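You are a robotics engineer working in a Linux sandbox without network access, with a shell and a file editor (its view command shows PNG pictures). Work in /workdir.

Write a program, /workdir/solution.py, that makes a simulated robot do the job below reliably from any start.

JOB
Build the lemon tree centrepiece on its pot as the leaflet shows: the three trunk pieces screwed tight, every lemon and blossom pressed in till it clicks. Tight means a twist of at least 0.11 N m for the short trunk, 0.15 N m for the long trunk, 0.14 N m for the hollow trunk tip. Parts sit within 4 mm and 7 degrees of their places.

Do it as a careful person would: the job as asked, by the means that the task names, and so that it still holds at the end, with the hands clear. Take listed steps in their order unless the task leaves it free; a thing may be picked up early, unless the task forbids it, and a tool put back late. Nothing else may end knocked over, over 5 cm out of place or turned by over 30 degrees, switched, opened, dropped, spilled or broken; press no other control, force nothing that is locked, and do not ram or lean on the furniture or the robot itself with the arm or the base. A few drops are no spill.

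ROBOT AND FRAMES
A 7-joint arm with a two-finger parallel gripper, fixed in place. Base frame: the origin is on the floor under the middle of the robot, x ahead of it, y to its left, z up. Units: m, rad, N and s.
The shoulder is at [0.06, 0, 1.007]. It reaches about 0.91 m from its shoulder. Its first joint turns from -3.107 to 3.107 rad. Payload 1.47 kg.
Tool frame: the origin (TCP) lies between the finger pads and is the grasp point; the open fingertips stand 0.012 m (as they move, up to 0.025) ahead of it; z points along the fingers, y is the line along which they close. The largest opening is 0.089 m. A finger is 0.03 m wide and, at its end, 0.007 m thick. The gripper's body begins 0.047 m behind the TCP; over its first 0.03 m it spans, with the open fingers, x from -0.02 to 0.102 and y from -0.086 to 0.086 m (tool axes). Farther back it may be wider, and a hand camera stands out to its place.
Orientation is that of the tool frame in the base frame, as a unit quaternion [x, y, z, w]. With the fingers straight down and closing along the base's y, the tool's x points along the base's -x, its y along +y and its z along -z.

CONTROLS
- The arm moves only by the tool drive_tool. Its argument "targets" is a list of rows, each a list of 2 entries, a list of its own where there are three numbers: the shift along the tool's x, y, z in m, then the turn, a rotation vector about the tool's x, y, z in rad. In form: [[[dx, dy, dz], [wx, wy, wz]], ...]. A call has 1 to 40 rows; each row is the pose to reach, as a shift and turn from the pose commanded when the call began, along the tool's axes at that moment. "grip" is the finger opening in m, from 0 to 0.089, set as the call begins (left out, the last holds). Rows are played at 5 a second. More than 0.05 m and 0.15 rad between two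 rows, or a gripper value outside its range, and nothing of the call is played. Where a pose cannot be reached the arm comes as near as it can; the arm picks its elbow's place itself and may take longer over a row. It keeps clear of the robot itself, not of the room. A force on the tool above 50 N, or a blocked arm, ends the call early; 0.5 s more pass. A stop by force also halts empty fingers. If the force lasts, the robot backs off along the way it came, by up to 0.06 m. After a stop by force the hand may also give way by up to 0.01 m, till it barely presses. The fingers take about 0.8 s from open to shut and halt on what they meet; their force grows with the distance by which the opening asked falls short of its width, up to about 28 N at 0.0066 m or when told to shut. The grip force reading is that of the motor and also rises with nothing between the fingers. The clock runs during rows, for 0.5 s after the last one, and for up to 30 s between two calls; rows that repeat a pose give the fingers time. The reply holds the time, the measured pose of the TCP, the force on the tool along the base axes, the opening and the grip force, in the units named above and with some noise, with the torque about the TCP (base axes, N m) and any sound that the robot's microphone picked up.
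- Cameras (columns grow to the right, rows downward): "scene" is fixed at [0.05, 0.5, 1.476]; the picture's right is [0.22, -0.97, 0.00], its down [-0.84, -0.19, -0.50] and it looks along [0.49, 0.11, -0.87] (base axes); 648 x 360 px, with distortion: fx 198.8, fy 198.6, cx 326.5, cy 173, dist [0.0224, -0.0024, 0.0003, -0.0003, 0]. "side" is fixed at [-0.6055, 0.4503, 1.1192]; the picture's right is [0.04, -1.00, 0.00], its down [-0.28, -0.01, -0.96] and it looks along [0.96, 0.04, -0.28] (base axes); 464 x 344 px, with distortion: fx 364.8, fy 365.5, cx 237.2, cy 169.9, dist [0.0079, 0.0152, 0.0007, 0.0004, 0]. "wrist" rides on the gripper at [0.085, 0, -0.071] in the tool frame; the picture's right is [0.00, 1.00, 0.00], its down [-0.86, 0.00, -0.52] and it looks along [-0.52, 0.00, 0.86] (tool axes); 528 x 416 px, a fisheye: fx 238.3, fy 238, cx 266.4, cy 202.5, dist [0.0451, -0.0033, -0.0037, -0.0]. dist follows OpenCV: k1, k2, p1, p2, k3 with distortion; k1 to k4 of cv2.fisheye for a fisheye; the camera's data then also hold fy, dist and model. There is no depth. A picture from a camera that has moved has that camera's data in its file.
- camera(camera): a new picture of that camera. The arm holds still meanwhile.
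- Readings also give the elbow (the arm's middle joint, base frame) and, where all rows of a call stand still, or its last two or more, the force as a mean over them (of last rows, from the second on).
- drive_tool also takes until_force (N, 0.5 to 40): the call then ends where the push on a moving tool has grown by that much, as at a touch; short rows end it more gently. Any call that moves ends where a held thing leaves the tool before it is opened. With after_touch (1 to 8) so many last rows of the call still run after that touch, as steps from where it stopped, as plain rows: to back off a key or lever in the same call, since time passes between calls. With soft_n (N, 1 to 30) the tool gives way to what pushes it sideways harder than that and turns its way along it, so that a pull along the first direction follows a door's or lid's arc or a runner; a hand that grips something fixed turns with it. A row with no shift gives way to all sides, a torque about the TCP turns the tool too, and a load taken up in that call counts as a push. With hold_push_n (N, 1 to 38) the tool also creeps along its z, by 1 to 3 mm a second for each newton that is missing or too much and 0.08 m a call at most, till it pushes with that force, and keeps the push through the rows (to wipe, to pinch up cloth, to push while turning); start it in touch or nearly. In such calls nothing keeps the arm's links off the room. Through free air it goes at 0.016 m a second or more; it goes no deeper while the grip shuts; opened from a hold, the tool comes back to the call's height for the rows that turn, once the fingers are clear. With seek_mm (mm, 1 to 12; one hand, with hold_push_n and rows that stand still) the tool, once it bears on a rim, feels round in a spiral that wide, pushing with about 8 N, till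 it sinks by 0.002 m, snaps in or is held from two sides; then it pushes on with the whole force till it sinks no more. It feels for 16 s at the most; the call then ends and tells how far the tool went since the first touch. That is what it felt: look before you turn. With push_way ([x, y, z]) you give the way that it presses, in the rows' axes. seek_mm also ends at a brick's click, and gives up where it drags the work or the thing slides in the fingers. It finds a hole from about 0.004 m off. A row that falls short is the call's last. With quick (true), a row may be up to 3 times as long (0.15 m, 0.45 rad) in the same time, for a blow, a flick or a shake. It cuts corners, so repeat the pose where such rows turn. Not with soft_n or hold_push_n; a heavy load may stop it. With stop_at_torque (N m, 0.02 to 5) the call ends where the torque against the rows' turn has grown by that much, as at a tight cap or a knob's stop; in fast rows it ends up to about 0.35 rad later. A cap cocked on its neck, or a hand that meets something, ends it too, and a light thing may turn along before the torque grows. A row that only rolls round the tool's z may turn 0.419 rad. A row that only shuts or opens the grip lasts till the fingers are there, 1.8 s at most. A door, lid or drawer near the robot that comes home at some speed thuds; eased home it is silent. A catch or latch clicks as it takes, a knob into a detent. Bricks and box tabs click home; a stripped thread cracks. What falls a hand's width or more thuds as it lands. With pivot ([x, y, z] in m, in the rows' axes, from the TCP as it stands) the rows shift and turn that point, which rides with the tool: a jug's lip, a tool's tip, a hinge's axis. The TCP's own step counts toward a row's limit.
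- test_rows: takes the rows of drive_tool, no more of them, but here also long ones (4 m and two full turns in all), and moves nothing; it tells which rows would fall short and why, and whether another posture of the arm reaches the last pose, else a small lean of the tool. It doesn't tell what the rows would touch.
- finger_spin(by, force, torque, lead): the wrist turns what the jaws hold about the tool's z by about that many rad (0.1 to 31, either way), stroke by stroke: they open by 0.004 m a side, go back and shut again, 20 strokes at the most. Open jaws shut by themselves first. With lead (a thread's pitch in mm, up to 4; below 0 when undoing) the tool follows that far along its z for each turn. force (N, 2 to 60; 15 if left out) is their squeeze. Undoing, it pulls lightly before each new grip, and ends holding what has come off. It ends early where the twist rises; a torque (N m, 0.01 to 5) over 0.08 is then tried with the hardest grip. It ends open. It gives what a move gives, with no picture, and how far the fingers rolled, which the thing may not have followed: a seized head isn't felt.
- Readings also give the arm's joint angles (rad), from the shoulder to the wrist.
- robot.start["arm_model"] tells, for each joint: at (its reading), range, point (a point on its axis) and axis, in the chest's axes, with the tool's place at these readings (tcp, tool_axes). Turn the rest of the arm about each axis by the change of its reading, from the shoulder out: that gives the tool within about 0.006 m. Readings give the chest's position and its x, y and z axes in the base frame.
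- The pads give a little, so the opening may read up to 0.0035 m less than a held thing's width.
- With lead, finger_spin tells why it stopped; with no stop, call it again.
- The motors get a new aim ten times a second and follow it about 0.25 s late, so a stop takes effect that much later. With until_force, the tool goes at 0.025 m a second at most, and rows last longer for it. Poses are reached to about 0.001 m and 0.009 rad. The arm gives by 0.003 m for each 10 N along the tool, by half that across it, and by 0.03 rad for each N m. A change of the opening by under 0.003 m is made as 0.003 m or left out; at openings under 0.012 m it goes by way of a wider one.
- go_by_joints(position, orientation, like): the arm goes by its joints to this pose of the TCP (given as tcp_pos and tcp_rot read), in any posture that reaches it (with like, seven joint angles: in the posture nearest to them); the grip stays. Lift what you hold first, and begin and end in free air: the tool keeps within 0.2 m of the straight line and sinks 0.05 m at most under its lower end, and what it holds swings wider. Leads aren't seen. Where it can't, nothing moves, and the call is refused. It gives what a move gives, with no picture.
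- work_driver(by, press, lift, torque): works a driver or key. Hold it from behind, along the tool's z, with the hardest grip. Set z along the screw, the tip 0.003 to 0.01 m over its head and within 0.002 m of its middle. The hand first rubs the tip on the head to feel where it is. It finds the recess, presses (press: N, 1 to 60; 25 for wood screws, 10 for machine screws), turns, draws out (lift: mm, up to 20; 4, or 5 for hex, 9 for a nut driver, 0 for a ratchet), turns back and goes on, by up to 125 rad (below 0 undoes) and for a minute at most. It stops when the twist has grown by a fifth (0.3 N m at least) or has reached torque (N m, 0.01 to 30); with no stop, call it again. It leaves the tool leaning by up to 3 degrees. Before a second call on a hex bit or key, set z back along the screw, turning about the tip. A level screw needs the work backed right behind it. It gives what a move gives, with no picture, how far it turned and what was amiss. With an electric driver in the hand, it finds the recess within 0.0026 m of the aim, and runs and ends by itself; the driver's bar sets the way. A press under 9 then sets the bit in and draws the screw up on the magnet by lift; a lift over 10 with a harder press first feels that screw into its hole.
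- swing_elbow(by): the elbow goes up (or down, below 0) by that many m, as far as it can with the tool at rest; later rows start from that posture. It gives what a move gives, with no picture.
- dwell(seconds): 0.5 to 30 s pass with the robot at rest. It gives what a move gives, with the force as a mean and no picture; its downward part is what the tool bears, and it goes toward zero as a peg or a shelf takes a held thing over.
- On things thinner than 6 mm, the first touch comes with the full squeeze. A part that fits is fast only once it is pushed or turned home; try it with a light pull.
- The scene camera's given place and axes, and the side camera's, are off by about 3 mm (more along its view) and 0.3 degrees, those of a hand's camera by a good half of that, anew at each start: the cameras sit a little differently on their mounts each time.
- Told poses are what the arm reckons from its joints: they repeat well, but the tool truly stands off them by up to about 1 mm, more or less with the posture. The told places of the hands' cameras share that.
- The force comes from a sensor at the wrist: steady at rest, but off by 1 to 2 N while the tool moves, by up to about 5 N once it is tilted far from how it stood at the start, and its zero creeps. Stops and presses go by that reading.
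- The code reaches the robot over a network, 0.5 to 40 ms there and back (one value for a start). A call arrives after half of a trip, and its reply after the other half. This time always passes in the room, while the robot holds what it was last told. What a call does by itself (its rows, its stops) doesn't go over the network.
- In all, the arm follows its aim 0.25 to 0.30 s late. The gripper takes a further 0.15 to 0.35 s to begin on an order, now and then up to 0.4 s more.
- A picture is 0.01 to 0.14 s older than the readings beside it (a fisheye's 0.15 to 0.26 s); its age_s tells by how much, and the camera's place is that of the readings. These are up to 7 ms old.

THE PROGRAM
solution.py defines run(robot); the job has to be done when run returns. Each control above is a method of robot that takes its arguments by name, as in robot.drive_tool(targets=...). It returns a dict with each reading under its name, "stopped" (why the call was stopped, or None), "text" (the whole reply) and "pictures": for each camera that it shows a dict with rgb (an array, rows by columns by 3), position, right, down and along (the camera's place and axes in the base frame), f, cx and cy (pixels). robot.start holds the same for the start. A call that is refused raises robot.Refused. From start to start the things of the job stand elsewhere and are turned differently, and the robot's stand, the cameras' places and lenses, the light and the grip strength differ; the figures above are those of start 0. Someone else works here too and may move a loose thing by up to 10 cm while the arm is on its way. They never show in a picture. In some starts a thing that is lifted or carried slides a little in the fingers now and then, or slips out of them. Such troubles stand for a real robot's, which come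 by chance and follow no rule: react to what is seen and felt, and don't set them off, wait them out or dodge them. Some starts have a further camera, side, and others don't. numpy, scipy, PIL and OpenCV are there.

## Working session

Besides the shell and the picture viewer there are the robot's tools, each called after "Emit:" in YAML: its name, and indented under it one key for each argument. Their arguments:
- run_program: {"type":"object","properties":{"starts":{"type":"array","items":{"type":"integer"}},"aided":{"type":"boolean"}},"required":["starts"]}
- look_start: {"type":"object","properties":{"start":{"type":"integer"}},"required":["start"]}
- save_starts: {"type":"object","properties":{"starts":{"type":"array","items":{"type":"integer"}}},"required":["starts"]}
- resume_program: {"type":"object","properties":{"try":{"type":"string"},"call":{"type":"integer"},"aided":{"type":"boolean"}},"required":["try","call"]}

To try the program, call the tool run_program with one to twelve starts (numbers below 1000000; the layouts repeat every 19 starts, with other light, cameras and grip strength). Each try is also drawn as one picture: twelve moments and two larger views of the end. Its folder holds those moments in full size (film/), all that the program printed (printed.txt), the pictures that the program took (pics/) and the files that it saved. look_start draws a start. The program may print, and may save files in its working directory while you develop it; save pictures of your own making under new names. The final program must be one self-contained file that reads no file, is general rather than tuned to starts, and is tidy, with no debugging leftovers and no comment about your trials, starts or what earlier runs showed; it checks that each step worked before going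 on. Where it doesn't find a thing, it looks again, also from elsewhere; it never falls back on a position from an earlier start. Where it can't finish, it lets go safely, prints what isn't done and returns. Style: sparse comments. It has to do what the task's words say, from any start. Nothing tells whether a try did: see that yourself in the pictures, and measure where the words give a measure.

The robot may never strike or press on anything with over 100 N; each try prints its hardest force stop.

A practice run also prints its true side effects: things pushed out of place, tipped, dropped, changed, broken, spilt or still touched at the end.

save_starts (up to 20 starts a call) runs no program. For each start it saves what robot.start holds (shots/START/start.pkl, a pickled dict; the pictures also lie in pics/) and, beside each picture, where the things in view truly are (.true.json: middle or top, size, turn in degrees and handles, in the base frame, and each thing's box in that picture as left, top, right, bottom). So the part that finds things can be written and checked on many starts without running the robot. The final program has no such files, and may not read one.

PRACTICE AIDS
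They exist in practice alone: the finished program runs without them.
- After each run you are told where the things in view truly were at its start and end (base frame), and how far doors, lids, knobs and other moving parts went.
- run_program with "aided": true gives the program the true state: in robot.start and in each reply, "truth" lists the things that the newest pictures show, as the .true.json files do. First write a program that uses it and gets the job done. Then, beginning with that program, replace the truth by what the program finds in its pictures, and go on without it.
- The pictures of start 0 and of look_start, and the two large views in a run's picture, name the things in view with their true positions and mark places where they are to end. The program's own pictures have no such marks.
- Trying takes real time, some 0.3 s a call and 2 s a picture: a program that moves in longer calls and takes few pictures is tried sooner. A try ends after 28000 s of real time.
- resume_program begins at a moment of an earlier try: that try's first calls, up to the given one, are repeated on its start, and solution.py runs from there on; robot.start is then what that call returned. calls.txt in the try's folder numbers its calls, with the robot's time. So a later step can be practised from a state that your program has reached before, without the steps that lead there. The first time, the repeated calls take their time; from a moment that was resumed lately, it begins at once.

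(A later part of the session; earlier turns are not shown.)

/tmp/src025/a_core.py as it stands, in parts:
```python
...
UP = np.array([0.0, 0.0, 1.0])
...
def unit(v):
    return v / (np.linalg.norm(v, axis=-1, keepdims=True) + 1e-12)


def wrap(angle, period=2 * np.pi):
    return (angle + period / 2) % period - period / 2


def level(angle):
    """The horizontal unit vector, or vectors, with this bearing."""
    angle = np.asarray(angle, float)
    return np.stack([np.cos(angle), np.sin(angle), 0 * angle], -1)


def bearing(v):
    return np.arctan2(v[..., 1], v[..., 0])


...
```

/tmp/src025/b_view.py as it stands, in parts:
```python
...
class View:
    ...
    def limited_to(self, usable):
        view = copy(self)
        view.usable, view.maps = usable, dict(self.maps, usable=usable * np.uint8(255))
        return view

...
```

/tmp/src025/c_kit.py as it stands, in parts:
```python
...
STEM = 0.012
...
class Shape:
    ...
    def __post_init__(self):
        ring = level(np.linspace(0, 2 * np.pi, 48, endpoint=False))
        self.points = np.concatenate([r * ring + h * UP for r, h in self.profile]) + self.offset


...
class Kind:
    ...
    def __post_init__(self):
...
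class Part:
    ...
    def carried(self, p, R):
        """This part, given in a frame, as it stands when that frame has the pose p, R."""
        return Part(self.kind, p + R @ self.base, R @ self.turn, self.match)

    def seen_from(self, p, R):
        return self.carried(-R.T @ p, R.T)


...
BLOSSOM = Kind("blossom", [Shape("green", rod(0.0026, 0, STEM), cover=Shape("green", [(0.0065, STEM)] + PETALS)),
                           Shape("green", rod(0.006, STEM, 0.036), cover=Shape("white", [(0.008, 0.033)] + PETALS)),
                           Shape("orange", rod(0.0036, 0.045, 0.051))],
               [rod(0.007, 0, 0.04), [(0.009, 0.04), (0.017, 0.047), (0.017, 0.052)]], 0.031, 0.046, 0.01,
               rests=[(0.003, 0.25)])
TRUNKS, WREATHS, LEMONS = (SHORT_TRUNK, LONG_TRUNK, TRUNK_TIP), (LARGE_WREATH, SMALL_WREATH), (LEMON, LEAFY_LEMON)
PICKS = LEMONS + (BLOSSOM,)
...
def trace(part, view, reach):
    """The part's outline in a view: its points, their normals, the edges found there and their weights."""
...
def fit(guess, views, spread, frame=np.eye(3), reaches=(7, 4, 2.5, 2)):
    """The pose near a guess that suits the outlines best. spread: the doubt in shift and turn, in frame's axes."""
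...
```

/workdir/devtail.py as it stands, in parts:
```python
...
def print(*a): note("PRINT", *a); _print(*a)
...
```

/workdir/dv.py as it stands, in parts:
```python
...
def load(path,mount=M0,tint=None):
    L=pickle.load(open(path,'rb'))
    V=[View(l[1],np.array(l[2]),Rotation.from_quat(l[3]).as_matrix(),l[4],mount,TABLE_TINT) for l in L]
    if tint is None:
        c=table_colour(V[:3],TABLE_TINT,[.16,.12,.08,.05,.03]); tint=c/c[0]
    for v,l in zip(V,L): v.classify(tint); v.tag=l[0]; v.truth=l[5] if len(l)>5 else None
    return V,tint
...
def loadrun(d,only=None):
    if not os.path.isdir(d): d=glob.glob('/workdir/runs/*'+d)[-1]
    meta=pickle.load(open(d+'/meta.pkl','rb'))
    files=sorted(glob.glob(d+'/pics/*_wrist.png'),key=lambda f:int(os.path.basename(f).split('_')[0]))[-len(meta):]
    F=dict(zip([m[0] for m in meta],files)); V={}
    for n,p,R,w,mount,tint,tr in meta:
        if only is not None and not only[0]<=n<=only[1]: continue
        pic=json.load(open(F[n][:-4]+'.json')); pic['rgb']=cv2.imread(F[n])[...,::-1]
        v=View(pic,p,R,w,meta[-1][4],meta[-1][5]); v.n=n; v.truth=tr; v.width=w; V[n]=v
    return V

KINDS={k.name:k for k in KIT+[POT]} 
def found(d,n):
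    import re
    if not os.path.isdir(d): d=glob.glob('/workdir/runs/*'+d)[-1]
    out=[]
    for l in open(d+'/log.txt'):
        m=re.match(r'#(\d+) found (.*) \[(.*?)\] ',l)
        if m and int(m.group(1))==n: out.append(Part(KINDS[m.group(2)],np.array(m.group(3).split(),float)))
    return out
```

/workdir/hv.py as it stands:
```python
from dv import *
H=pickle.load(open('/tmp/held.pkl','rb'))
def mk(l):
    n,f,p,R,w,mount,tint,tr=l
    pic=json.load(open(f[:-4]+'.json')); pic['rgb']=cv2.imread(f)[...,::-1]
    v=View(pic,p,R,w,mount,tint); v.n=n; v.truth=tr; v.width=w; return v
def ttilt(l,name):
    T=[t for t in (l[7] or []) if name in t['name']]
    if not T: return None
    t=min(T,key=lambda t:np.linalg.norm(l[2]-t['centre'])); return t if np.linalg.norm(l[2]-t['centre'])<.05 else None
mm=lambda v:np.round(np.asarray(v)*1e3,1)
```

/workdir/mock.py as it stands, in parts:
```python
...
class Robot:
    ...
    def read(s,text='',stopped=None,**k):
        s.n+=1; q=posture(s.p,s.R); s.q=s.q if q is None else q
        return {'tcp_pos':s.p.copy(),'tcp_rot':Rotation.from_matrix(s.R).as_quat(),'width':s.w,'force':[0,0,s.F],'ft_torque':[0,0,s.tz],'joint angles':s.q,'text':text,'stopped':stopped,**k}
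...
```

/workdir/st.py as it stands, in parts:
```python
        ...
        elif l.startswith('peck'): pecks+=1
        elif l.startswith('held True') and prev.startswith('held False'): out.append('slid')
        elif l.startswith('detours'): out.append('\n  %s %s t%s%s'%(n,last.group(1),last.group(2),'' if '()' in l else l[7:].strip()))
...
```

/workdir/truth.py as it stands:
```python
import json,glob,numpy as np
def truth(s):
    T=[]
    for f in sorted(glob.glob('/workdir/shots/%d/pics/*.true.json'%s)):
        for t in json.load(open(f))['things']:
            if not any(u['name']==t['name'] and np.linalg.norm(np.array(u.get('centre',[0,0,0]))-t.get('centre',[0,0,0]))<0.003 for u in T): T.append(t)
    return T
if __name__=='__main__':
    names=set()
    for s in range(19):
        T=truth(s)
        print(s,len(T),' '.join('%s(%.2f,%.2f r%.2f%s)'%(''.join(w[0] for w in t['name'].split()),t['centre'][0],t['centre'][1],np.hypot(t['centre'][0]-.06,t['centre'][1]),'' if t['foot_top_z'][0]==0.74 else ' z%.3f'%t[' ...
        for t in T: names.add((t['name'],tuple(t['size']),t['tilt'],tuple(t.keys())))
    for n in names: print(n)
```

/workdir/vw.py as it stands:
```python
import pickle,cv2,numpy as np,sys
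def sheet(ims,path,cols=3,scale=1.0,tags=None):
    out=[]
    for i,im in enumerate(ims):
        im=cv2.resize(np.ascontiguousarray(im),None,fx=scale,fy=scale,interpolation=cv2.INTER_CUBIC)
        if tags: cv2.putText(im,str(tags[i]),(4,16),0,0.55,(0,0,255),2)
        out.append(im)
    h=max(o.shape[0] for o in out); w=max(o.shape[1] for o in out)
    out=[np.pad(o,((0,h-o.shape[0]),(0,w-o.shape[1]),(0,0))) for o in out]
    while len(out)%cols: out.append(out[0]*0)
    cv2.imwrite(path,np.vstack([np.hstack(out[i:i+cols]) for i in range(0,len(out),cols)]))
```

View /workdir/v/a.png

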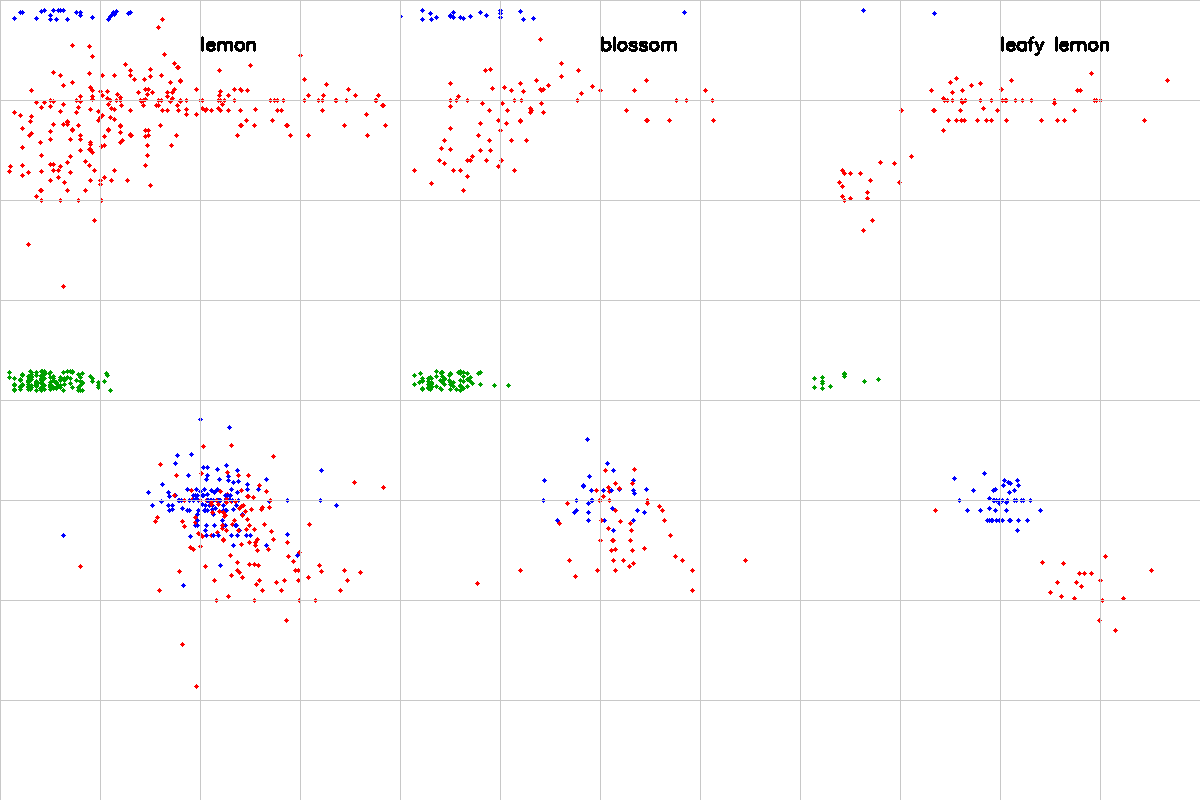

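```bash
cd /workdir && cat > mkheld.py <<'E'
"""Collects in-hand looks of upright picks: held at pick, looks, and the foot found by pecking."""
from dv import *
import re,sys
out=[]
vec=lambda s:np.array(s.split(),float)
for d in sorted(sum((glob.glob('runs/'+a+'*') for a in sys.argv[1:]),[])):
    meta=pickle.load(open(d+'/meta.pkl','rb')); M={m[0]:m for m in meta}
    files=sorted(glob.glob(d+'/pics/*_wrist.png'),key=lambda f:int(os.path.basename(f).split('_')[0]))[-len(meta):]
    F=dict(zip([m[0] for m in meta],files)); cur=None
    for l in open(d+'/log.txt'):
        n,_,l=l.partition(' ')
        if not n.startswith('#'): continue
        n=int(n[1:]); B=re.findall(r'\[(.*?)\]',l)
        if l.startswith('plan'):
            m=re.match(r'plan (.*?) \[(.*?)\].*tilt (\S+) entry (\S+)',l)
            cur=dict(kind=m.group(1),run=d,n0=n,tilt=float(m.group(3)),looks=[],pecks=0,foot=None,delta=np.zeros(3),deltas=[]); out.append(cur)
        elif cur is None or cur['foot'] is not None: continue
        elif l.startswith('measure') and not cur['looks']: cur['base']=vec(B[2]); cur['R']=M[n][2]; cur['lying']=abs(vec(B[1])[:2]).max()>0
        elif l.startswith('  > drive 0.0 ') and not cur['looks']: cur['grip']=cur['p']
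        elif l.startswith('held True'):
            cur['looks'].append((n,F[n],M[n][1],M[n][2],M[n][3],meta[-1][4],meta[-1][5],M[n][6])); cur['delta']=cur['delta']+vec(B[0])/1e3; cur['deltas'].append((cur['delta'],cur['pecks']))
        elif l.startswith('measure'): cur['bearer']=vec(B[2]); cur['bname']=l[8:l.index(' [')]
        elif l.startswith('peck'): cur['pecks']+=1
        elif l.startswith('  > drive'): cur['p']=vec(B[0])/1e3
        elif l.startswith('down'): cur['foot']=vec(B[0])/1e3
out=[c for c in out if c['looks'] and c['foot'] is not None and not c['lying'] and KINDS[c['kind']] in PICKS]
for c in out:
    h=Part(KINDS[c['kind']],c['base']).seen_from(c['grip'],c['R']); c['held']=(h.base,h.turn); R=c['looks'][-1][3]
    c['true']=h.base+c['delta']-R.T@(c['foot']*[1,1,0])
pickle.dump(out,open('/tmp/held.pkl','wb')); print(len(out))
E
python3 mkheld.py 025; cat > /tmp/b.py <<'E'
from hv import *
E={}
for c in H:
    R=c['looks'][-1][3]; f=c['foot']; foot=c['p']+R@(c['held'][0]+c['delta']); X=level(bearing(R[:,0])); Y=np.cross(-UP,X)
    key=c['kind']+' '+c.get('bname','')
    r=unit((foot-c['bearer'])*[1,1,0]) if 'bearer' in c else X
    E.setdefault(key,[]).append([f@r,f@np.cross(UP,r),f@X,f@Y,f[2],c['delta'][0],c['delta'][1]])
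    if 'small' in key or 'leafy' in key: print(c['run'][-2:],c['n0'],key[:5],c['tilt'],'rad/tan',mm(E[key][-1][:2]),'tool',mm(E[key][-1][2:5]),'delta',mm(c['delta']),'cam %.1f'%wrap(bearing(X)-bearing(r)))
for k,e in E.items(): print(k,len(e),mm(np.median(e,0)),mm(np.std(e,0)))
E
python3 -c "exec(open('/tmp/b.py').read())"
```

```text
119
63 1041 lemon 0.15 rad/tan [ 0.6 -0.3] tool [ 0.6  0.2 -0.1] delta [-0.2  1.1 -0.6] cam -0.2
63 1105 lemon 0.15 rad/tan [-1.2  0.8] tool [-1.  -1.  -1.8] delta [-0.7 -0.5  0. ] cam 0.3
63 1979 leafy 0.15 rad/tan [1.1 0.1] tool [-0.9 -0.7 -1.3] delta [-1.2 -0.1  1.8] cam -2.3
64 1053 lemon 0.15 rad/tan [-1.2  0.2] tool [-1.1 -0.5 -2.2] delta [-1.2  0.5  2.1] cam 0.3
64 1148 lemon 0.15 rad/tan [0.5 1. ] tool [ 0.2 -1.1 -0.6] delta [-0.6 -2.2  1. ] cam -0.3
64 1227 lemon -0.0 rad/tan [0.8 0.4] tool [-0.8  0.4  0. ] delta [ 1.2 -0.6  0.4] cam 3.1
64 1311 leafy 0.15 rad/tan [1.5 0.1] tool [-1.5  0.1 -0.4] delta [-0.8 -3.4  0.3] cam -3.1
65 979 lemon 0.3 rad/tan [-1.3 -0.1] tool [-1.3 -0.2 -1.2] delta [-1.   0.4  1.3] cam 0.3
65 1068 lemon 0.3 rad/tan [-1.2  0.7] tool [-1.  -1.  -1.3] delta [-1.3 -1.4  2.2] cam 0.2
65 1201 lemon -0.0 rad/tan [0.1 0.5] tool [-0.3  0.5 -0.8] delta [ 0.1 -0.7  0.9] cam -2.9
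65 1288 leafy 0.15 rad/tan [1.4 0. ] tool [-1.4 -0.5  0.5] delta [-1.  -3.   0.9] cam -2.8
66 963 lemon 0.15 rad/tan [ 0.4 -0.1] tool [ 0.4 -0.  -0.3] delta [-0.4 -0.3  0. ] cam -0.3
66 1031 lemon 0.15 rad/tan [-0.9 -0. ] tool [-0.9 -0.2 -2.1] delta [-0.8 -0.6  3. ] cam 0.3
66 1126 lemon 0.3 rad/tan [-1.1  0.3] tool [-1.1  0.  -0.9] delta [-0.5  0.6  1.1] cam -0.3
66 1201 leafy 0.45 rad/tan [1.7 0. ] tool [-1.7 -0.2 -0. ] delta [-1.2 -1.3  1.8] cam -3.0
67 1034 lemon 0.15 rad/tan [-0.8 -0.2] tool [-0.7  0.4 -1.1] delta [ 0.4  0.1 -0.6] cam -0.3
67 1099 lemon -0.15 rad/tan [0.4 0.7] tool [ 0.5 -0.6 -0.8] delta [0.1 0.  1. ] cam 0.2
67 1164 lemon 0.15 rad/tan [ 0.7 -0.4] tool [-0.7 -0.4 -1.7] delta [-0.9  0.   3.1] cam -3.1
67 1232 leafy 0.15 rad/tan [0.4 0.1] tool [-0.3 -0.2  1.4] delta [-0.4  1.2 -0.2] cam -2.5
68 978 lemon 0.15 rad/tan [-1.4  0.6] tool [-1.2 -0.9 -2. ] delta [-1.1 -0.5  2.3] cam 0.2
68 1081 lemon -0.0 rad/tan [0.9 3.2] tool [-0.2 -3.3  2.7] delta [ 0.  -0.6  0.3] cam -0.3
68 1507 lemon 0.15 rad/tan [0.9 0.6] tool [-0.9  0.7 -1. ] delta [-0.8  0.2  0.9] cam 3.1
68 1681 leafy 0.45 rad/tan [1.5 0.1] tool [-1.5  0.3 -0.2] delta [-1.4 -4.9  1.4] cam 3.0
69 942 lemon -0.3 rad/tan [ 1.2 -0.3] tool [ 1.2 -0.1 -0.5] delta [ 0.2 -0.4 -0.1] cam -0.3
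69 1011 lemon 0.15 rad/tan [-0.7  0.1] tool [-0.7 -0.3 -1.5] delta [-1.1  0.7  2.5] cam 0.3
69 1087 lemon 0.15 rad/tan [-0.9  0. ] tool [-0.9  0.2 -1. ] delta [ 0.2 -0.5  1.2] cam -0.3
69 1178 leafy -0.0 rad/tan [1.2 0. ] tool [-1.2 -0.2  0.3] delta [ 0.2 -1.1  0. ] cam -2.9
70 972 lemon 0.75 rad/tan [-1.5 -0.2] tool [-1.5  0.2  0.2] delta [-0.6  0.8  0.3] cam 0.0
70 1241 lemon 0.15 rad/tan [0.  0.6] tool [-0.1 -0.6 -0. ] delta [ 0.6 -0.6 -0.2] cam -0.3
70 1310 lemon 0.15 rad/tan [-1.1  0.3] tool [-1.2  0.  -1.2] delta [-0.2  0.9  0.4] cam -0.3
70 1382 leafy -0.62 rad/tan [0.5 0.1] tool [0.5 0.2 0. ] delta [ 0.7  0.7 -0.2] cam 0.5
71 1657 lemon 0.45 rad/tan [-1.   0.5] tool [-0.8 -0.7 -0.4] delta [0.1 0.5 0.3] cam 0.3
71 1734 lemon -0.3 rad/tan [ 0.1 -0.3] tool [-0.2 -0.3  0.2] delta [-0.1  0.2 -0.1] cam 2.9
71 1858 lemon 0.15 rad/tan [-1.2 -0. ] tool [-1.2  0.4 -0.6] delta [-0.4  0.6  0.9] cam -0.3
71 1967 leafy -0.0 rad/tan [-0.   0.2] tool [0.2 0.  0.9] delta [ 0.1 -0.3  0.8] cam 1.8
72 1217 lemon -0.0 rad/tan [-0.2  0.5] tool [-0.  -0.5 -1.5] delta [-0.7  0.5  2.1] cam 0.3
72 1303 lemon -0.0 rad/tan [-0.  -0.6] tool [0.2 0.6 0. ] delta [ 0.5 -0.3  1.2] cam -0.3
72 1364 lemon -0.0 rad/tan [0.5 0.9] tool [-0.5  0.9  0.8] delta [ 0.  -0.5  0.2] cam 3.1
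72 1451 leafy -0.0 rad/tan [ 1.6 -0.2] tool [0.3 1.5 0.3] delta [-0.1 -0.6  0.5] cam 1.2
lemon large wreath 40 [-0.2  0.1 -0.1 -0.2 -0.5 -0.4  0.2] [0.5 0.4 0.6 0.3 0.6 0.6 0.8]
blossom large wreath 40 [ 0.2  0.1 -0.1 -0.  -0.4 -0.1 -0.1] [0.3 0.5 0.5 0.3 0.5 0.4 0.3]
lemon small wreath 29 [-0.2  0.3 -0.7 -0.2 -0.8 -0.4  0. ] [0.8 0.7 0.7 0.8 1.  0.6 0.7]
leafy lemon trunk tip 10 [ 1.3  0.1 -1.  -0.1  0.2 -0.6 -0.8] [0.6 0.1 0.8 0.6 0.7 0.7 1.8]
```

```bash
cd /workdir && cat > hopt.py <<'E'
from hv import *
import dv,sys
C=[]
for c in H:
    looks=[l for l,(d,p) in zip(c['looks'],c['deltas']) if p==0]
    V=[mk(l) for l in looks]; C.append((c,[v.limited_to(v.round_fingers) for v in V]))
def remodel(ch=0.,chb=0.):
    for K in LEMONS:
        s=K.shapes[1]; s.profile=[(.00425-ch,0),(.00425,ch),(.00425,.016)]; s.__post_init__()
    s=BLOSSOM.shapes[0]; s.profile=[(.0026-chb,0),(.0026,chb),(.0026,STEM)]; s.__post_init__()
def look(held,v,last,xy=.0004,z=.0004,loose=.03,pitch=.01,force=False,thr=6,gain=.1,reach=(5,3,2,2),sp=None):
    g=held.carried(v.tcp,v.tool); P,_,_,W=trace(g,v,5); clear=W[P[:,2]<STEM].sum()>thr or (force and last); t=loose if clear else .004
    firm=fit(g,[v],[xy,xy,z,t,pitch if clear else .0013,t],v.tool,reaches=reach)
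    slid=fit(g,[v],[.002,.0005,.003,t,t if sp is None else min(sp,t),.02],v.tool,reaches=(12,7,4,2.5,2))
    return (slid if slid.match>max(firm.match+gain,.35) else firm).seen_from(v.tcp,v.tool)
def test(tag,show=None,**k):
    E={}
    for c,V in C:
        h=Part(KINDS[c['kind']],*c['held'])
        for i,v in enumerate(V): h=look(h,v,i==len(V)-1,**k)
        R=V[-1].tool; e=R@(h.base-c['true']); X=level(bearing(R[:,0])); e=[e@X,e@np.cross(-UP,X),e[2]+c['foot'][2]]
        E.setdefault(c['kind'][:3]+('+' if c['tilt']>.1 and c['kind']=='lemon' else ''),[]).append(e)
        if show and np.hypot(*e[:2])>show: print('  ',c['run'][-2:],c['n0'],c['kind'],c['tilt'],mm(e),'delta',mm(h.base-c['held'][0]))
    A=np.concatenate(list(E.values())); r=np.hypot(*A[:,:2].T)
    print(tag,k,'| rms %.2f >1.3:%d'%(1e3*np.sqrt((r**2).mean()),(r>.0013).sum()),' '.join('%s %s±%s'%(n,mm(np.mean(e,0)),mm(np.std(e,0))) for n,e in E.items()).replace('  ',' ').replace('[ ','['),flush=True)
E
cat > /tmp/b.py <<'E'
from hopt import *
test('as run',z=.001); test('',z=.0003); test('none',xy=1e-5,z=1e-5,loose=1e-4,pitch=1e-4,gain=1)
for ch in (.0005,.001,.0015):
    remodel(ch,ch); test('ch%s'%ch,z=.0003)
remodel(.001,.001)
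test('',z=.0003,force=True); test('',z=.0003,force=True,reach=(7,4,2.5,2)); test('',z=.0003,xy=.0003,force=True,pitch=.005); test('',z=.0003,force=True,pitch=.02)
E
time python3 -c "exec(open('/tmp/b.py').read())"
```

```text
as run {'z': 0.001} | rms 0.90 >1.3:12 lem [0.1 -0.1 -0.2]±[0.5 1. 1. ] lem+ [-0.4 -0.2 -0.6]±[0.6 0.5 0.7] blo [-0.  0. -0.4]±[0.6 0.3 0.5] lea [-0.8 0.1 0.1]±[0.8 0.6 0.7]
 {'z': 0.0003} | rms 0.96 >1.3:17 lem [0.2 -0.2 0.1]±[0.6 1. 1. ] lem+ [-0.2 -0.2 -0.3]±[0.8 0.4 0.8] blo [-0.  0. -0.4]±[0.8 0.3 0.5] lea [-0.4 0.1 0.5]±[0.9 0.6 0.6]
none {'xy': 1e-05, 'z': 1e-05, 'loose': 0.0001, 'pitch': 0.0001, 'gain': 1} | rms 1.18 >1.3:16 lem [0.3 -0.  0.3]±[1.1 1.1 1.2] lem+ [0.2 -0.2 0.3]±[0.6 0.8 0.7] blo [0.1 0.1 -0.2]±[0.6 0.4 0.7] lea [-0.  1.3 0.7]±[0.6 1.9 0.7]
ch0.0005 {'z': 0.0003} | rms 0.89 >1.3:13 lem [0.3 -0.2 0.1]±[0.6 1. 1. ] lem+ [-0. -0.2 -0.3]±[0.7 0.4 0.9] blo [0.1 0. -0.3]±[0.7 0.3 0.5] lea [-0.3 0.1 0.5]±[0.8 0.6 0.6]
ch0.001 {'z': 0.0003} | rms 0.90 >1.3:11 lem [0.3 -0.2 0.1]±[0.6 1. 1. ] lem+ [0.2 -0.2 -0.3]±[0.8 0.4 0.9] blo [0.2 0. -0.3]±[0.6 0.3 0.5] lea [-0.2 0.  0.5]±[0.7 0.6 0.6]
ch0.0015 {'z': 0.0003} | rms 0.90 >1.3:10 lem [0.3 -0.2 0.1]±[0.6 1. 1. ] lem+ [0.2 -0.2 -0.2]±[0.7 0.5 0.8] blo [0.3 0. -0.4]±[0.6 0.4 0.5] lea [-0.1 0.1 0.5]±[0.7 0.6 0.6]
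 {'z': 0.0003, 'force': True} | rms 0.89 >1.3:12 lem [0.3 -0.1 0.1]±[0.6 1. 1. ] lem+ [0.2 -0.2 -0.3]±[0.8 0.4 0.9] blo [0.3 0. -0.3]±[0.6 0.3 0.5] lea [-0.2 0.  0.5]±[0.8 0.5 0.6]
 {'z': 0.0003, 'force': True, 'reach': (7, 4, 2.5, 2)} | rms 0.89 >1.3:13 lem [0.4 -0.1 0.3]±[0.6 1. 0.8] lem+ [0.2 -0.2 -0.3]±[0.7 0.5 0.9] blo [0.3 0. -0.4]±[0.6 0.3 0.5] lea [-0.2 0.1 0.5]±[0.7 0.5 0.6]
 {'z': 0.0003, 'xy': 0.0003, 'force': True, 'pitch': 0.005} | rms 0.87 >1.3:11 lem [0.3 -0.1 0.2]±[0.6 1. 0.8] lem+ [0.1 -0.1 -0.3]±[0.7 0.5 0.9] blo [0.2 0. -0.3]±[0.6 0.3 0.5] lea [-0.4 0.1 0.3]±[0.7 0.6 0.9]
 {'z': 0.0003, 'force': True, 'pitch': 0.02} | rms 0.97 >1.3:17 lem [0.2 -0.1 0.1]±[0.7 1. 1. ] lem+ [0.4 -0.2 -0.2]±[0.8 0.5 0.9] blo [0.3 0. -0.3]±[0.7 0.3 0.5] lea [0.1 0. 0.5]±[0.8 0.5 0.6]
real	1m12.793s
user	1m9.043s
sys	0m2.755s
```

```bash
cd /workdir && cat build.sh && wc -l src/* && cat src/a_core.py src/b_view.py src/c_kit.py
```

```text
#!/bin/bash
# build.sh final | build.sh dev [extra files]
cd /workdir
if [ "$1" = final ]; then cat src/[a-z]_*.py | grep -v '  # DEV$' > solution.py; else shift; cat src/[a-z]_*.py "$@" devtail.py > solution.py; fi
python3 -c "import ast;ast.parse(open('solution.py').read())" && wc -l solution.py
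  152 src/a_core.py
  104 src/b_view.py
  246 src/c_kit.py
  216 src/d_chart.py
  105 src/e_hand.py
  149 src/f_room.py
  191 src/g_build.py
  128 src/h_plan.py
  363 src/i_build.py
 1654 total
"""Builds the lemon tree centrepiece, guided by the wrist camera and the force sensor."""
from contextlib import suppress
from copy import copy
from dataclasses import dataclass, field
from itertools import combinations, product

import cv2
import numpy as np
from scipy import ndimage
from scipy.optimize import least_squares
from scipy.spatial.distance import cdist
from scipy.spatial.transform import Rotation, Slerp

UP = np.array([0.0, 0.0, 1.0])


class Trouble(Exception):
    """A step did not work."""


class Refusal(Trouble):
    """The robot would not make a move."""


# ---------------------------------------------------------------- geometry

def rot(vector):
    return cv2.Rodrigues(np.asarray(vector, float))[0]


def rotvec(matrix):
    return Rotation.from_matrix(matrix).as_rotvec()


def unit(v):
    return v / (np.linalg.norm(v, axis=-1, keepdims=True) + 1e-12)


def wrap(angle, period=2 * np.pi):
    return (angle + period / 2) % period - period / 2


def level(angle):
    """The horizontal unit vector, or vectors, with this bearing."""
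    angle = np.asarray(angle, float)
    return np.stack([np.cos(angle), np.sin(angle), 0 * angle], -1)


def bearing(v):
    return np.arctan2(v[..., 1], v[..., 0])


def apart(a, b):
    return np.sqrt((a[..., 0] - b[..., 0]) ** 2 + (a[..., 1] - b[..., 1]) ** 2)


def between(a, b):
    return np.arccos(np.clip(a @ b, -1, 1))


def swing(a, b):
    """The smallest rotation that takes direction a to direction b."""
    return rot(unit(np.cross(a, b)) * between(a, b))


def ramp(x, low, high):
    return np.clip((x - low) / (high - low), 0, 1)


# ---------------------------------------------------------------- the robot's shape

SHOULDER = np.array([0.06, 0.0, 1.007])
JOINT_AXES = np.array([[0, 0, 1.0], [0, 1, 0]] * 3 + [[0, 0, 1]])
JOINT_POINTS = SHOULDER + [[0, 0, 0], [0, 0, 0], [0, 0, 0.293], [0.0525, 0, 0.293],
                           [-0.025, 0, 0.6355], [-0.025, 0, 0.6355], [-0.101, 0, 0.7325]]
UPRIGHT_TCP = SHOULDER + [-0.101, 0, 0.8825]
JOINT_LOW = np.array([-3.0, -0.58, -3.0, 0.62, -3.0, -1.55, -2.97])
JOINT_HIGH = np.array([3.0, 1.95, 3.0, 3.1, 3.0, 3.0, 2.97])
LENS = np.array([0.085, 0.0, -0.071])
SIGHT = np.array([-0.516, 0.0, 0.857])
WIDEST = 0.089
PICK_GAP = 0.016
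RELEASE_GAP = 0.006


def heading(p):
    return bearing(p - SHOULDER)


def orientation(yaw, tilt=0.0):
    """Fingers down with the camera on the side 'yaw'; a positive tilt raises the camera."""
    return rot([0, 0, yaw]) @ np.diag([1.0, -1.0, -1.0]) @ rot([0, tilt, 0])


def forward(q):
    turn, shift, points, axes = np.eye(3), np.zeros(3), [], []
    for axis, point, angle in zip(JOINT_AXES, JOINT_POINTS, q):
        points.append(turn @ point + shift)
        axes.append(turn @ axis)
        step = rot(axis * angle)
        shift = turn @ (point - step @ point) + shift
        turn = turn @ step
    return turn @ UPRIGHT_TCP + shift, turn * [-1, -1, 1], np.array(points), np.array(axes)


def posture(p, R, near=None):
    """Joint angles that reach a pose with the elbow up, or near the given ones; None if there are none."""
    if np.linalg.norm(p - 0.247 * R[:, 2] - SHOULDER) > 0.725:
        return None
    h = heading(p - 0.247 * R[:, 2])
    q = np.array([h, 0.3, 0, 1.7, 0, 1.1, wrap(h - np.arctan2(R[0, 1], -R[1, 1]))]) if near is None else near
    for _ in range(30):
        tcp, turn, points, axes = forward(q)
        error = np.r_[p - tcp, 0.3 * rotvec(R @ turn.T)]
        if np.linalg.norm(error) < 1e-4:
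            q[[4, 6]] = wrap(q[[4, 6]])
            return q if np.all((q > JOINT_LOW) & (q < JOINT_HIGH)) else None
        J = np.vstack([np.cross(axes, tcp - points).T, 0.3 * axes.T])
        J[:, 2] = 0
        step = J.T @ np.linalg.solve(J @ J.T + 1e-5 * np.eye(6), error)
        q = q + step * min(1.0, 0.5 / np.abs(step).max())
        q[3] = max(q[3], 0.5)
    return None


def fingertip(width):
    """How far the fingertips stand ahead of the TCP: they swing on links as they close."""
    return np.sqrt(0.055 ** 2 - (width / 2 - 0.009) ** 2) - 0.030


def finger_boxes(width):
    """The finger on the side of +y, as boxes (x, y and z ranges) in the tool frame."""
    w, tip = width / 2, fingertip(width)
    knuckle = np.arcsin((w - 0.009) / 0.055) + 0.42
    return [((-0.015, 0.015), (w, w + 0.008), (tip - 0.008, tip)),
            ((-0.015, 0.015), (w, w + 0.014), (tip - 0.024, tip - 0.008)),
            ((-0.015, 0.015), (w, w + 0.021), (tip - 0.038, tip - 0.024)),
            ((-0.0175, 0.0175), (w + 0.002, w + 0.021), (-0.075, tip - 0.038)),
            ((-0.01, 0.01), (w + 0.002, w + 0.033), (-0.075, tip - 0.044)),
            ((-0.009, 0.009), (0.03, 0.035 + 0.056 * np.sin(knuckle)), (-0.091, 0.056 * np.cos(knuckle) - 0.085))]


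PALM = ((-0.02, 0.022), (-0.056, 0.056), (-0.077, -0.047))
PALM_SLICES = [(PALM[0], (y, y + 0.028), PALM[2]) for y in (-0.056, -0.028, 0, 0.028)]
CAMERA_BOX = ((0.02, 0.102), (-0.05, 0.05), (-0.11, -0.047))
WRIST_BOX = ((-0.047, 0.04), (-0.055, 0.055), (-0.25, -0.077))


def box_surface(box, step):
    ticks = [np.linspace(a, b, int(np.ceil((b - a) / step)) + 1) for a, b in box]
    points = np.stack(np.meshgrid(*ticks, indexing="ij"), -1).reshape(-1, 3)
    return points[np.isclose(points[..., None], np.array(box)).any((1, 2))]


# ---------------------------------------------------------------- pictures

TABLE_TINT = np.array([1.0, 0.83, 0.57])


def table_colour(views, tint, tolerances):
    """The colour of the table top in these pictures, or None where little of it shows."""
    pixels = np.concatenate([v.rgb[::3, ::3][v.usable[::3, ::3]] for v in views]) + 1
    pixels = pixels[(pixels[:, 0] > 80) & (pixels[:, 0] < 250)]
    hue = np.log(pixels[:, 1:] / pixels[:, :1])
    for spread in tolerances:
        alike = pixels[(np.abs(hue - np.log(tint[1:])) < [spread, 2 * spread]).all(1)]
        if len(alike) < 400:
            return None
        tint = np.median(alike / alike[:, :1], 0)
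    return tint * np.median(alike[:, 0])


class View:
    """A wrist picture with its geometry and its maps of the kit's colours."""

    def __init__(self, picture, tcp, tool, width, mount, tint):
        self.rgb = picture["rgb"].astype(np.float32)
        self.focal = np.array([picture["f"], picture["fy"]])
        self.centre = np.array([picture["cx"], picture["cy"]])
        self.dist = np.r_[np.asarray(picture["dist"])[::-1], 1.0]
        self.tcp, self.tool = tcp, tool
        self.remount(mount)
        rows, cols = np.indices(self.rgb.shape[:2])
        self.usable = np.hypot(cols - self.centre[0], rows - self.centre[1]) < 1.14 * self.focal[0]
        self.round_fingers = self.usable = self.free_of([tcp + box_surface(box, 0.02) @ tool.T for box in PALM_SLICES])
        self.usable = self.free_of([tcp + box_surface(box, 0.02) * [1, side, 1] @ tool.T
                                    for box in finger_boxes(width) for side in (-1, 1)])
        self.classify(tint)

    def remount(self, mount):
        """mount: the camera's place and its rotation vector in the tool frame."""
        self.eye, self.axes = self.tcp + self.tool @ mount[:3], self.tool @ rot(mount[3:])
        return self

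    def project(self, points):
        p = (points - self.eye) @ self.axes
        off_axis = np.hypot(p[..., 0], p[..., 1]) + 1e-12
        angle = np.minimum(np.arctan2(off_axis, p[..., 2]), 1.6)
        scale = angle * np.polyval(self.dist, angle ** 2) / off_axis
        return self.centre + self.focal * p[..., :2] * scale[..., None]

    def ray(self, pixels):
        p = (pixels - self.centre) / self.focal
        radius = np.linalg.norm(p, axis=-1, keepdims=True)
        angle = radius
        for _ in range(5):
            angle = radius / np.polyval(self.dist, angle ** 2)
        return np.concatenate([np.sin(angle) * unit(p), np.cos(angle)], -1) @ self.axes.T

    def on_plane(self, pixels, z):
        ray = self.ray(pixels)
        return self.eye + ray * (z - self.eye[2]) / np.minimum(ray[..., 2:], -1e-3)

    def free_of(self, bodies):
        """The usable pixels that none of these convex bodies covers."""
        mask = self.usable.astype(np.uint8)
        for points in bodies:
            cv2.fillConvexPoly(mask, cv2.convexHull(self.project(points).round().astype(np.int32)), 0)
        return cv2.erode(mask, np.ones((3, 3), np.uint8)) > 0

    def limited_to(self, usable):
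        view = copy(self)
        view.usable, view.maps = usable, dict(self.maps, usable=usable * np.uint8(255))
        return view

    def past(self, parts):
        """This view without what these parts cover."""
        return self.limited_to(self.free_of([p.base + s @ p.turn.T for p in parts for s in p.kind.skins]))

    def classify(self, tint):
        rgb = cv2.GaussianBlur(self.rgb, (0, 0), 0.6)
        table = table_colour([self], tint, [0.04])
        self.light = 170.0 if table is None else table[0]
        n = rgb / (tint * self.light).astype(np.float32) + 0.02
        bright = n[..., :2].mean(-1)
        green, blue = np.log(n[..., 1] / n[..., 0]), np.log(n[..., 2] / n[..., 1])
        # Where the red channel is at its limit, yellow and beige look greener than they are.
        green -= ramp(rgb[..., 0], 235, 253) * np.clip(green, 0, 0.2)
        maps = {
            "yellow": ramp(-blue, 0.35, 0.7) * ramp(-green, -0.24, -0.14) * ramp(bright, 0.22, 0.34),
            "green": ramp(green, 0.17, 0.29) * ramp(-blue, -0.42, -0.28) * ramp(-bright, -1.2, -0.95),
            "white": ramp(blue, 0.1, 0.22) * ramp(bright, 0.55, 0.8) * ramp(green, -0.02, 0.04),
            "steel": ramp(blue, 0.06, 0.16) * ramp(green, -0.03, 0.03) * ramp(bright, 0.2, 0.3),
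            "brown": ramp(-green, 0.025, 0.085) * ramp(-bright, -0.85, -0.65) * ramp(blue, -0.5, -0.3),
            "orange": ramp(-blue, 0.15, 0.35) * ramp(-green, -0.1, -0.03) * ramp(bright, 0.2, 0.3),
            "dark": ramp(-bright, -0.15, -0.08),
            "table": ramp(-abs(green), -0.08, -0.05) * ramp(-abs(blue), -0.22, -0.13) * ramp(bright, 0.4, 0.55)}
        self.maps = {name: (255 * share).astype(np.uint8) for name, share in dict(maps, usable=self.usable).items()}

    def sample(self, image, pixels):
        """Values of a map, given by name or as an array, at these pixels."""
        if isinstance(image, str):
            return self.sample(self.maps[image], pixels) / np.float32(255)
        grid = pixels.reshape(-1, pixels.shape[-2] if pixels.ndim > 2 else 1, 2).astype(np.float32)
        values = cv2.remap(image, grid, None, cv2.INTER_LINEAR)
        return values.reshape(pixels.shape[:-1] + image.shape[2:])


# ---------------------------------------------------------------- the kit

TABLE = 0.74
TRAY = 0.018
STEM = 0.012
DECK = 0.016
HUB = 0.03
STUD = 0.046
SOCKET = 0.013
THREAD = 0.005
PITCH = 0.00125


@dataclass(eq=False)
class Shape:
    """A convex solid of revolution, or a flat disc, of one colour. cover: a shape that may hide it."""
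    colour: str
    profile: list
    offset: tuple = (0.0, 0.0, 0.0)
    cover: "Shape" = None

    def __post_init__(self):
        ring = level(np.linspace(0, 2 * np.pi, 48, endpoint=False))
        self.points = np.concatenate([r * ring + h * UP for r, h in self.profile]) + self.offset


def skin(profile, step=0.004):
    """Points all over a solid of revolution."""
    profile = np.array([(0, profile[0][1])] + profile + [(0, profile[-1][1])])
    arc = np.r_[0, np.cumsum(np.linalg.norm(np.diff(profile, axis=0), axis=1))]
    marks = np.r_[np.arange(0, arc[-1], step), arc[1], arc[-2]]
    return np.concatenate([r * level(np.linspace(0, 2 * np.pi, int(7 * r / step) + 1, endpoint=False)) + h * UP
                           for r, h in zip(*(np.interp(marks, arc, c) for c in profile.T))])


@dataclass(eq=False)
class Kind:
    """shapes: what shows in a picture; solids: the profiles of what takes up room;
    rests: the height of its foot and the slope of its axis, for each way that it may lie."""
    name: str
    shapes: list
    solids: list
    width: float = 0.0
    grip_height: float = 0.0
    grip_depth: float = 0.0
    period: float = 0.0
    rests: tuple = ()

    def __post_init__(self):
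        self.body = max(self.shapes, key=lambda shape: np.ptp(shape.points, axis=0).prod())
        radii, heights = np.array(self.body.profile).T
        self.middle = np.average(heights, weights=radii ** 2)
        self.skins = [skin(profile) for profile in self.solids]
        self.points = np.concatenate(self.skins)
        self.cylinders = [((0, s[:, 0].max()), (s[:, 2].min(), s[:, 2].max())) for s in self.skins]
        self.radius, self.height = self.points[:, 0].max(), self.points[:, 2].max()


@dataclass(eq=False)
class Part:
    kind: Kind
    base: np.ndarray
    turn: np.ndarray = field(default_factory=lambda: np.eye(3))
    match: float = 0.0
    fast: bool = False

    @property
    def axis(self):
        return self.turn[:, 2]

    @property
    def upright(self):
        return self.axis[2] > 0.95

    @property
    def points(self):
        return self.base + self.kind.points @ self.turn.T

    @property
    def middle(self):
        return self.at(self.kind.middle)

    def at(self, height):
        return self.base + height * self.axis

    def end_for_end(self):
        return Part(self.kind, 2 * self.middle - self.base, self.turn @ rot([0, np.pi, 0]), self.match)

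    def carried(self, p, R):
        """This part, given in a frame, as it stands when that frame has the pose p, R."""
        return Part(self.kind, p + R @ self.base, R @ self.turn, self.match)

    def seen_from(self, p, R):
        return self.carried(-R.T @ p, R.T)


def rod(radius, low, high):
    return [(radius, low), (radius, high)]


def sockets(radius, count, first=0.0):
    return [radius * level(first + 2 * np.pi * i / count) + DECK * UP for i in range(count)]


def trunk(name, radius, length, grip_height, grip_depth, stud=True):
    body, rest = rod(radius, 0, length), rod(0.004, length, length + STUD)
    top = Shape("steel", rest) if stud else Shape("dark", [(0.0045, length)])
    slope = (0.004 - radius) / STUD
    rests = [(radius, 0)] + [(radius - slope * length, slope)] * (stud and length < STUD)
    return Kind(name, [Shape("brown", body), top], [body] + [rest] * stud, 2 * radius, grip_height, grip_depth,
                rests=rests)


def wreath(name, radius, yellow, white):
    hub = rod(0.0155, DECK, HUB)
    shapes = [Shape("yellow", [(0.0093, 0)], s) for s in yellow] + [Shape("white", [(0.0072, 0)], s) for s in white]
    shapes += [Shape("brown", hub), Shape("dark", [(0.0043, HUB)])] + [Shape("dark", [(0.0043, 0)], s) for s in yellow]
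    return Kind(name, shapes, [rod(radius, 0, DECK), hub], 0.031, 0.025, 0.006, 2 * np.pi / len(yellow))


def lemon(name, leaves, grip_depth):
    slope = np.linspace(-1.4, 0.98, 18)
    body = list(zip(0.0235 * np.cos(slope) ** 0.94, 0.044 + 0.029 * np.sin(slope))) + [(0.002, 0.0775)]
    stem = rod(0.00425, 0, 0.016)
    peel = Shape("yellow", body)
    return Kind(name, [peel, Shape("green", stem, cover=peel)], [body, stem] + leaves, 0.047, 0.044, grip_depth,
                rests=[(0.0235, 0)])


LOWER_SOCKETS, BLOSSOM_SOCKETS, UPPER_SOCKETS = sockets(0.063, 4), sockets(0.07, 4, np.pi / 4), sockets(0.044, 3)
POT = Kind("pot", [Shape("green", [(0.0616, 0.0687)])], [rod(0.071, 0, 0.071), rod(0.004, 0.07, 0.086)])
SHORT_TRUNK = trunk("short trunk", 0.014, 0.032, 0.022, 0.01)
LONG_TRUNK = trunk("long trunk", 0.0125, 0.06, 0.051, 0.011)
TRUNK_TIP = trunk("trunk tip", 0.011, 0.046, 0.032, 0.013, stud=False)
LARGE_WREATH = wreath("large wreath", 0.088, LOWER_SOCKETS, BLOSSOM_SOCKETS)
SMALL_WREATH = wreath("small wreath", 0.06, UPPER_SOCKETS, [])
LEMON = lemon("lemon", [], 0.018)
LEAFY_LEMON = lemon("leafy lemon", [rod(0.024, 0.07, 0.095)], 0.012)
PETALS = [(0.014, 0.049)]
BLOSSOM = Kind("blossom", [Shape("green", rod(0.0026, 0, STEM), cover=Shape("green", [(0.0065, STEM)] + PETALS)),
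                           Shape("green", rod(0.006, STEM, 0.036), cover=Shape("white", [(0.008, 0.033)] + PETALS)),
                           Shape("orange", rod(0.0036, 0.045, 0.051))],
               [rod(0.007, 0, 0.04), [(0.009, 0.04), (0.017, 0.047), (0.017, 0.052)]], 0.031, 0.046, 0.01,
               rests=[(0.003, 0.25)])
TRUNKS, WREATHS, LEMONS = (SHORT_TRUNK, LONG_TRUNK, TRUNK_TIP), (LARGE_WREATH, SMALL_WREATH), (LEMON, LEAFY_LEMON)
PICKS = LEMONS + (BLOSSOM,)


def resting(axis):
    """The turn of a part that lies with this axis: its y stays level."""
    return rot(bearing(axis) * UP) @ rot([0, between(axis, UP), 0])


def outline(view, shape, base, turn):
    """Points on a shape's outline in a view, in the part's frame, with their outward normals in the picture."""
    pixels = view.project(base + shape.points @ turn.T)
    hull = cv2.convexHull(pixels.astype(np.float32), returnPoints=False)[:, 0]
    hull = np.r_[hull, hull[0]]
    edges = np.diff(pixels[hull], axis=0)
    arc = np.r_[0, np.cumsum(np.linalg.norm(edges, axis=1))]
    marks = np.linspace(0, arc[-1], int(np.clip(arc[-1] / 2.5, 8, 120)), endpoint=False)
    points = np.stack([np.interp(marks, arc, c) for c in shape.points[hull].T], -1)
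    return points, unit(edges[np.searchsorted(arc, marks, "right") - 1] @ [[0, -1], [1, 0]])


def find_edges(view, colour, pixels, normals, reach):
    """How far along each normal the colour ends, and how clearly."""
    steps = np.arange(-reach - 2, reach + 2.1, 0.5)
    line = pixels[:, None] + steps[:, None] * normals[:, None]
    inside, rgb = view.sample(colour, line), view.sample(view.rgb, line)
    ends = inside[:, :-8] * (1 - inside[:, 8:]) * view.sample("usable", line[:, 4:-4])
    contrast = np.linalg.norm(rgb[:, 6:-2] - rgb[:, 2:-6], axis=-1)
    rows = np.arange(len(pixels))
    best = np.clip((ends * contrast).argmax(1), 1, ends.shape[1] - 2)
    left, middle, right = (contrast[rows, best + i] for i in (-1, 0, 1))
    shift = np.clip(0.5 * (right - left) / np.maximum(2 * middle - left - right, 1e-3), -1, 1)
    return steps[4 + best] + 0.5 * shift, ends[rows, best] * ramp(middle, 4, 15)


def trace(part, view, reach):
    """The part's outline in a view: its points, their normals, the edges found there and their weights."""
    found = []
    for shape in part.kind.shapes:
        points, normals = outline(view, shape, part.base, part.turn)
        pixels = view.project(part.base + points @ part.turn.T)
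        gaps, weights = find_edges(view, shape.colour, pixels, normals, reach)
        shown = view.sample("usable", pixels) > 0.5
        if shape.cover:
            hull = cv2.convexHull(view.project(part.base + shape.cover.points @ part.turn.T).astype(np.float32))
            shown &= [cv2.pointPolygonTest(hull, pixel, False) < 0 for pixel in pixels.tolist()]
        found.append([a[shown] for a in (points, normals, pixels + gaps[:, None] * normals, weights)])
    return [np.concatenate(a) for a in zip(*found)]


def fit(guess, views, spread, frame=np.eye(3), reaches=(7, 4, 2.5, 2)):
    """The pose near a guess that suits the outlines best. spread: the doubt in shift and turn, in frame's axes."""
    spread = np.r_[spread, 0.3] + 1e-9

    def posed(x):
        x = x * spread
        turn = rot(frame @ x[3:6]) @ guess.turn
        return Part(guess.kind, guess.base + frame @ x[:3] + guess.kind.grip_height * (guess.axis - turn[:, 2]), turn)

    def misses(x):
        part = posed(x)
        return np.concatenate([((v.project(part.base + points @ part.turn.T) - edges) * normals).sum(1)
                               for v, (points, normals, edges, _) in zip(views, traces)]) + x[6] * spread[6]

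    x = np.zeros(7)
    for reach in reaches:
        traces = [trace(posed(x), v, reach) for v in views]
        clear = np.concatenate([t[3] for t in traces])
        miss = misses(x)
        J = np.stack([(misses(x + step) - miss) / 0.01 for step in 0.01 * np.eye(7)], 1)
        for scale in reach * np.array([0.6, 0.4, 0.25, 0.25]):
            weights = clear / (1 + (miss / scale) ** 2) ** 2
            step = -np.linalg.solve((J.T * weights) @ J + np.eye(7), J.T @ (weights * miss) + x)
            x, miss = x + step, miss + J @ step
    part = posed(x)
    part.match = (clear * (np.abs(miss) < 1)).sum() / (len(clear) + 5)
    return part


def is_gone(part, view):
    """Whether the view shows the bare table, or a tray, where the part's body should be."""
    shape = Shape("green", rod(0.06, 0, DECK)) if part.kind in WREATHS else part.kind.body
    middle = shape.points.mean(0)
    pixels = view.project(part.base + (middle + 0.6 * (shape.points - middle)) @ part.turn.T)
    usable, own, table, tray = (view.sample(name, pixels).mean() for name in ("usable", shape.colour, "table", "brown"))
    return usable > 0.8 and own < 0.1 and table + tray > 0.8


def calibrate(pot, views, mount):
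    """The camera's mount and the pot's place that together explain the pot's outline in all views."""
    def misses(x):
        seen = [((v.remount(x[:6]).project(x[6:] + points) - edges) * normals).sum(1) * clear
                for v, (points, normals, edges, clear) in zip(views, traces)]
        return np.concatenate(seen + [(x[:6] - mount) / 0.01])

    x = np.r_[mount, pot.base]
    for reach in (10, 6, 3, 2, 2):
        traces = [trace(Part(POT, x[6:]), v.remount(x[:6]), reach) for v in views]
        x = least_squares(misses, x, loss="cauchy", f_scale=reach / 5, x_scale=1e-3).x
    return x[:6], Part(POT, x[6:])
```

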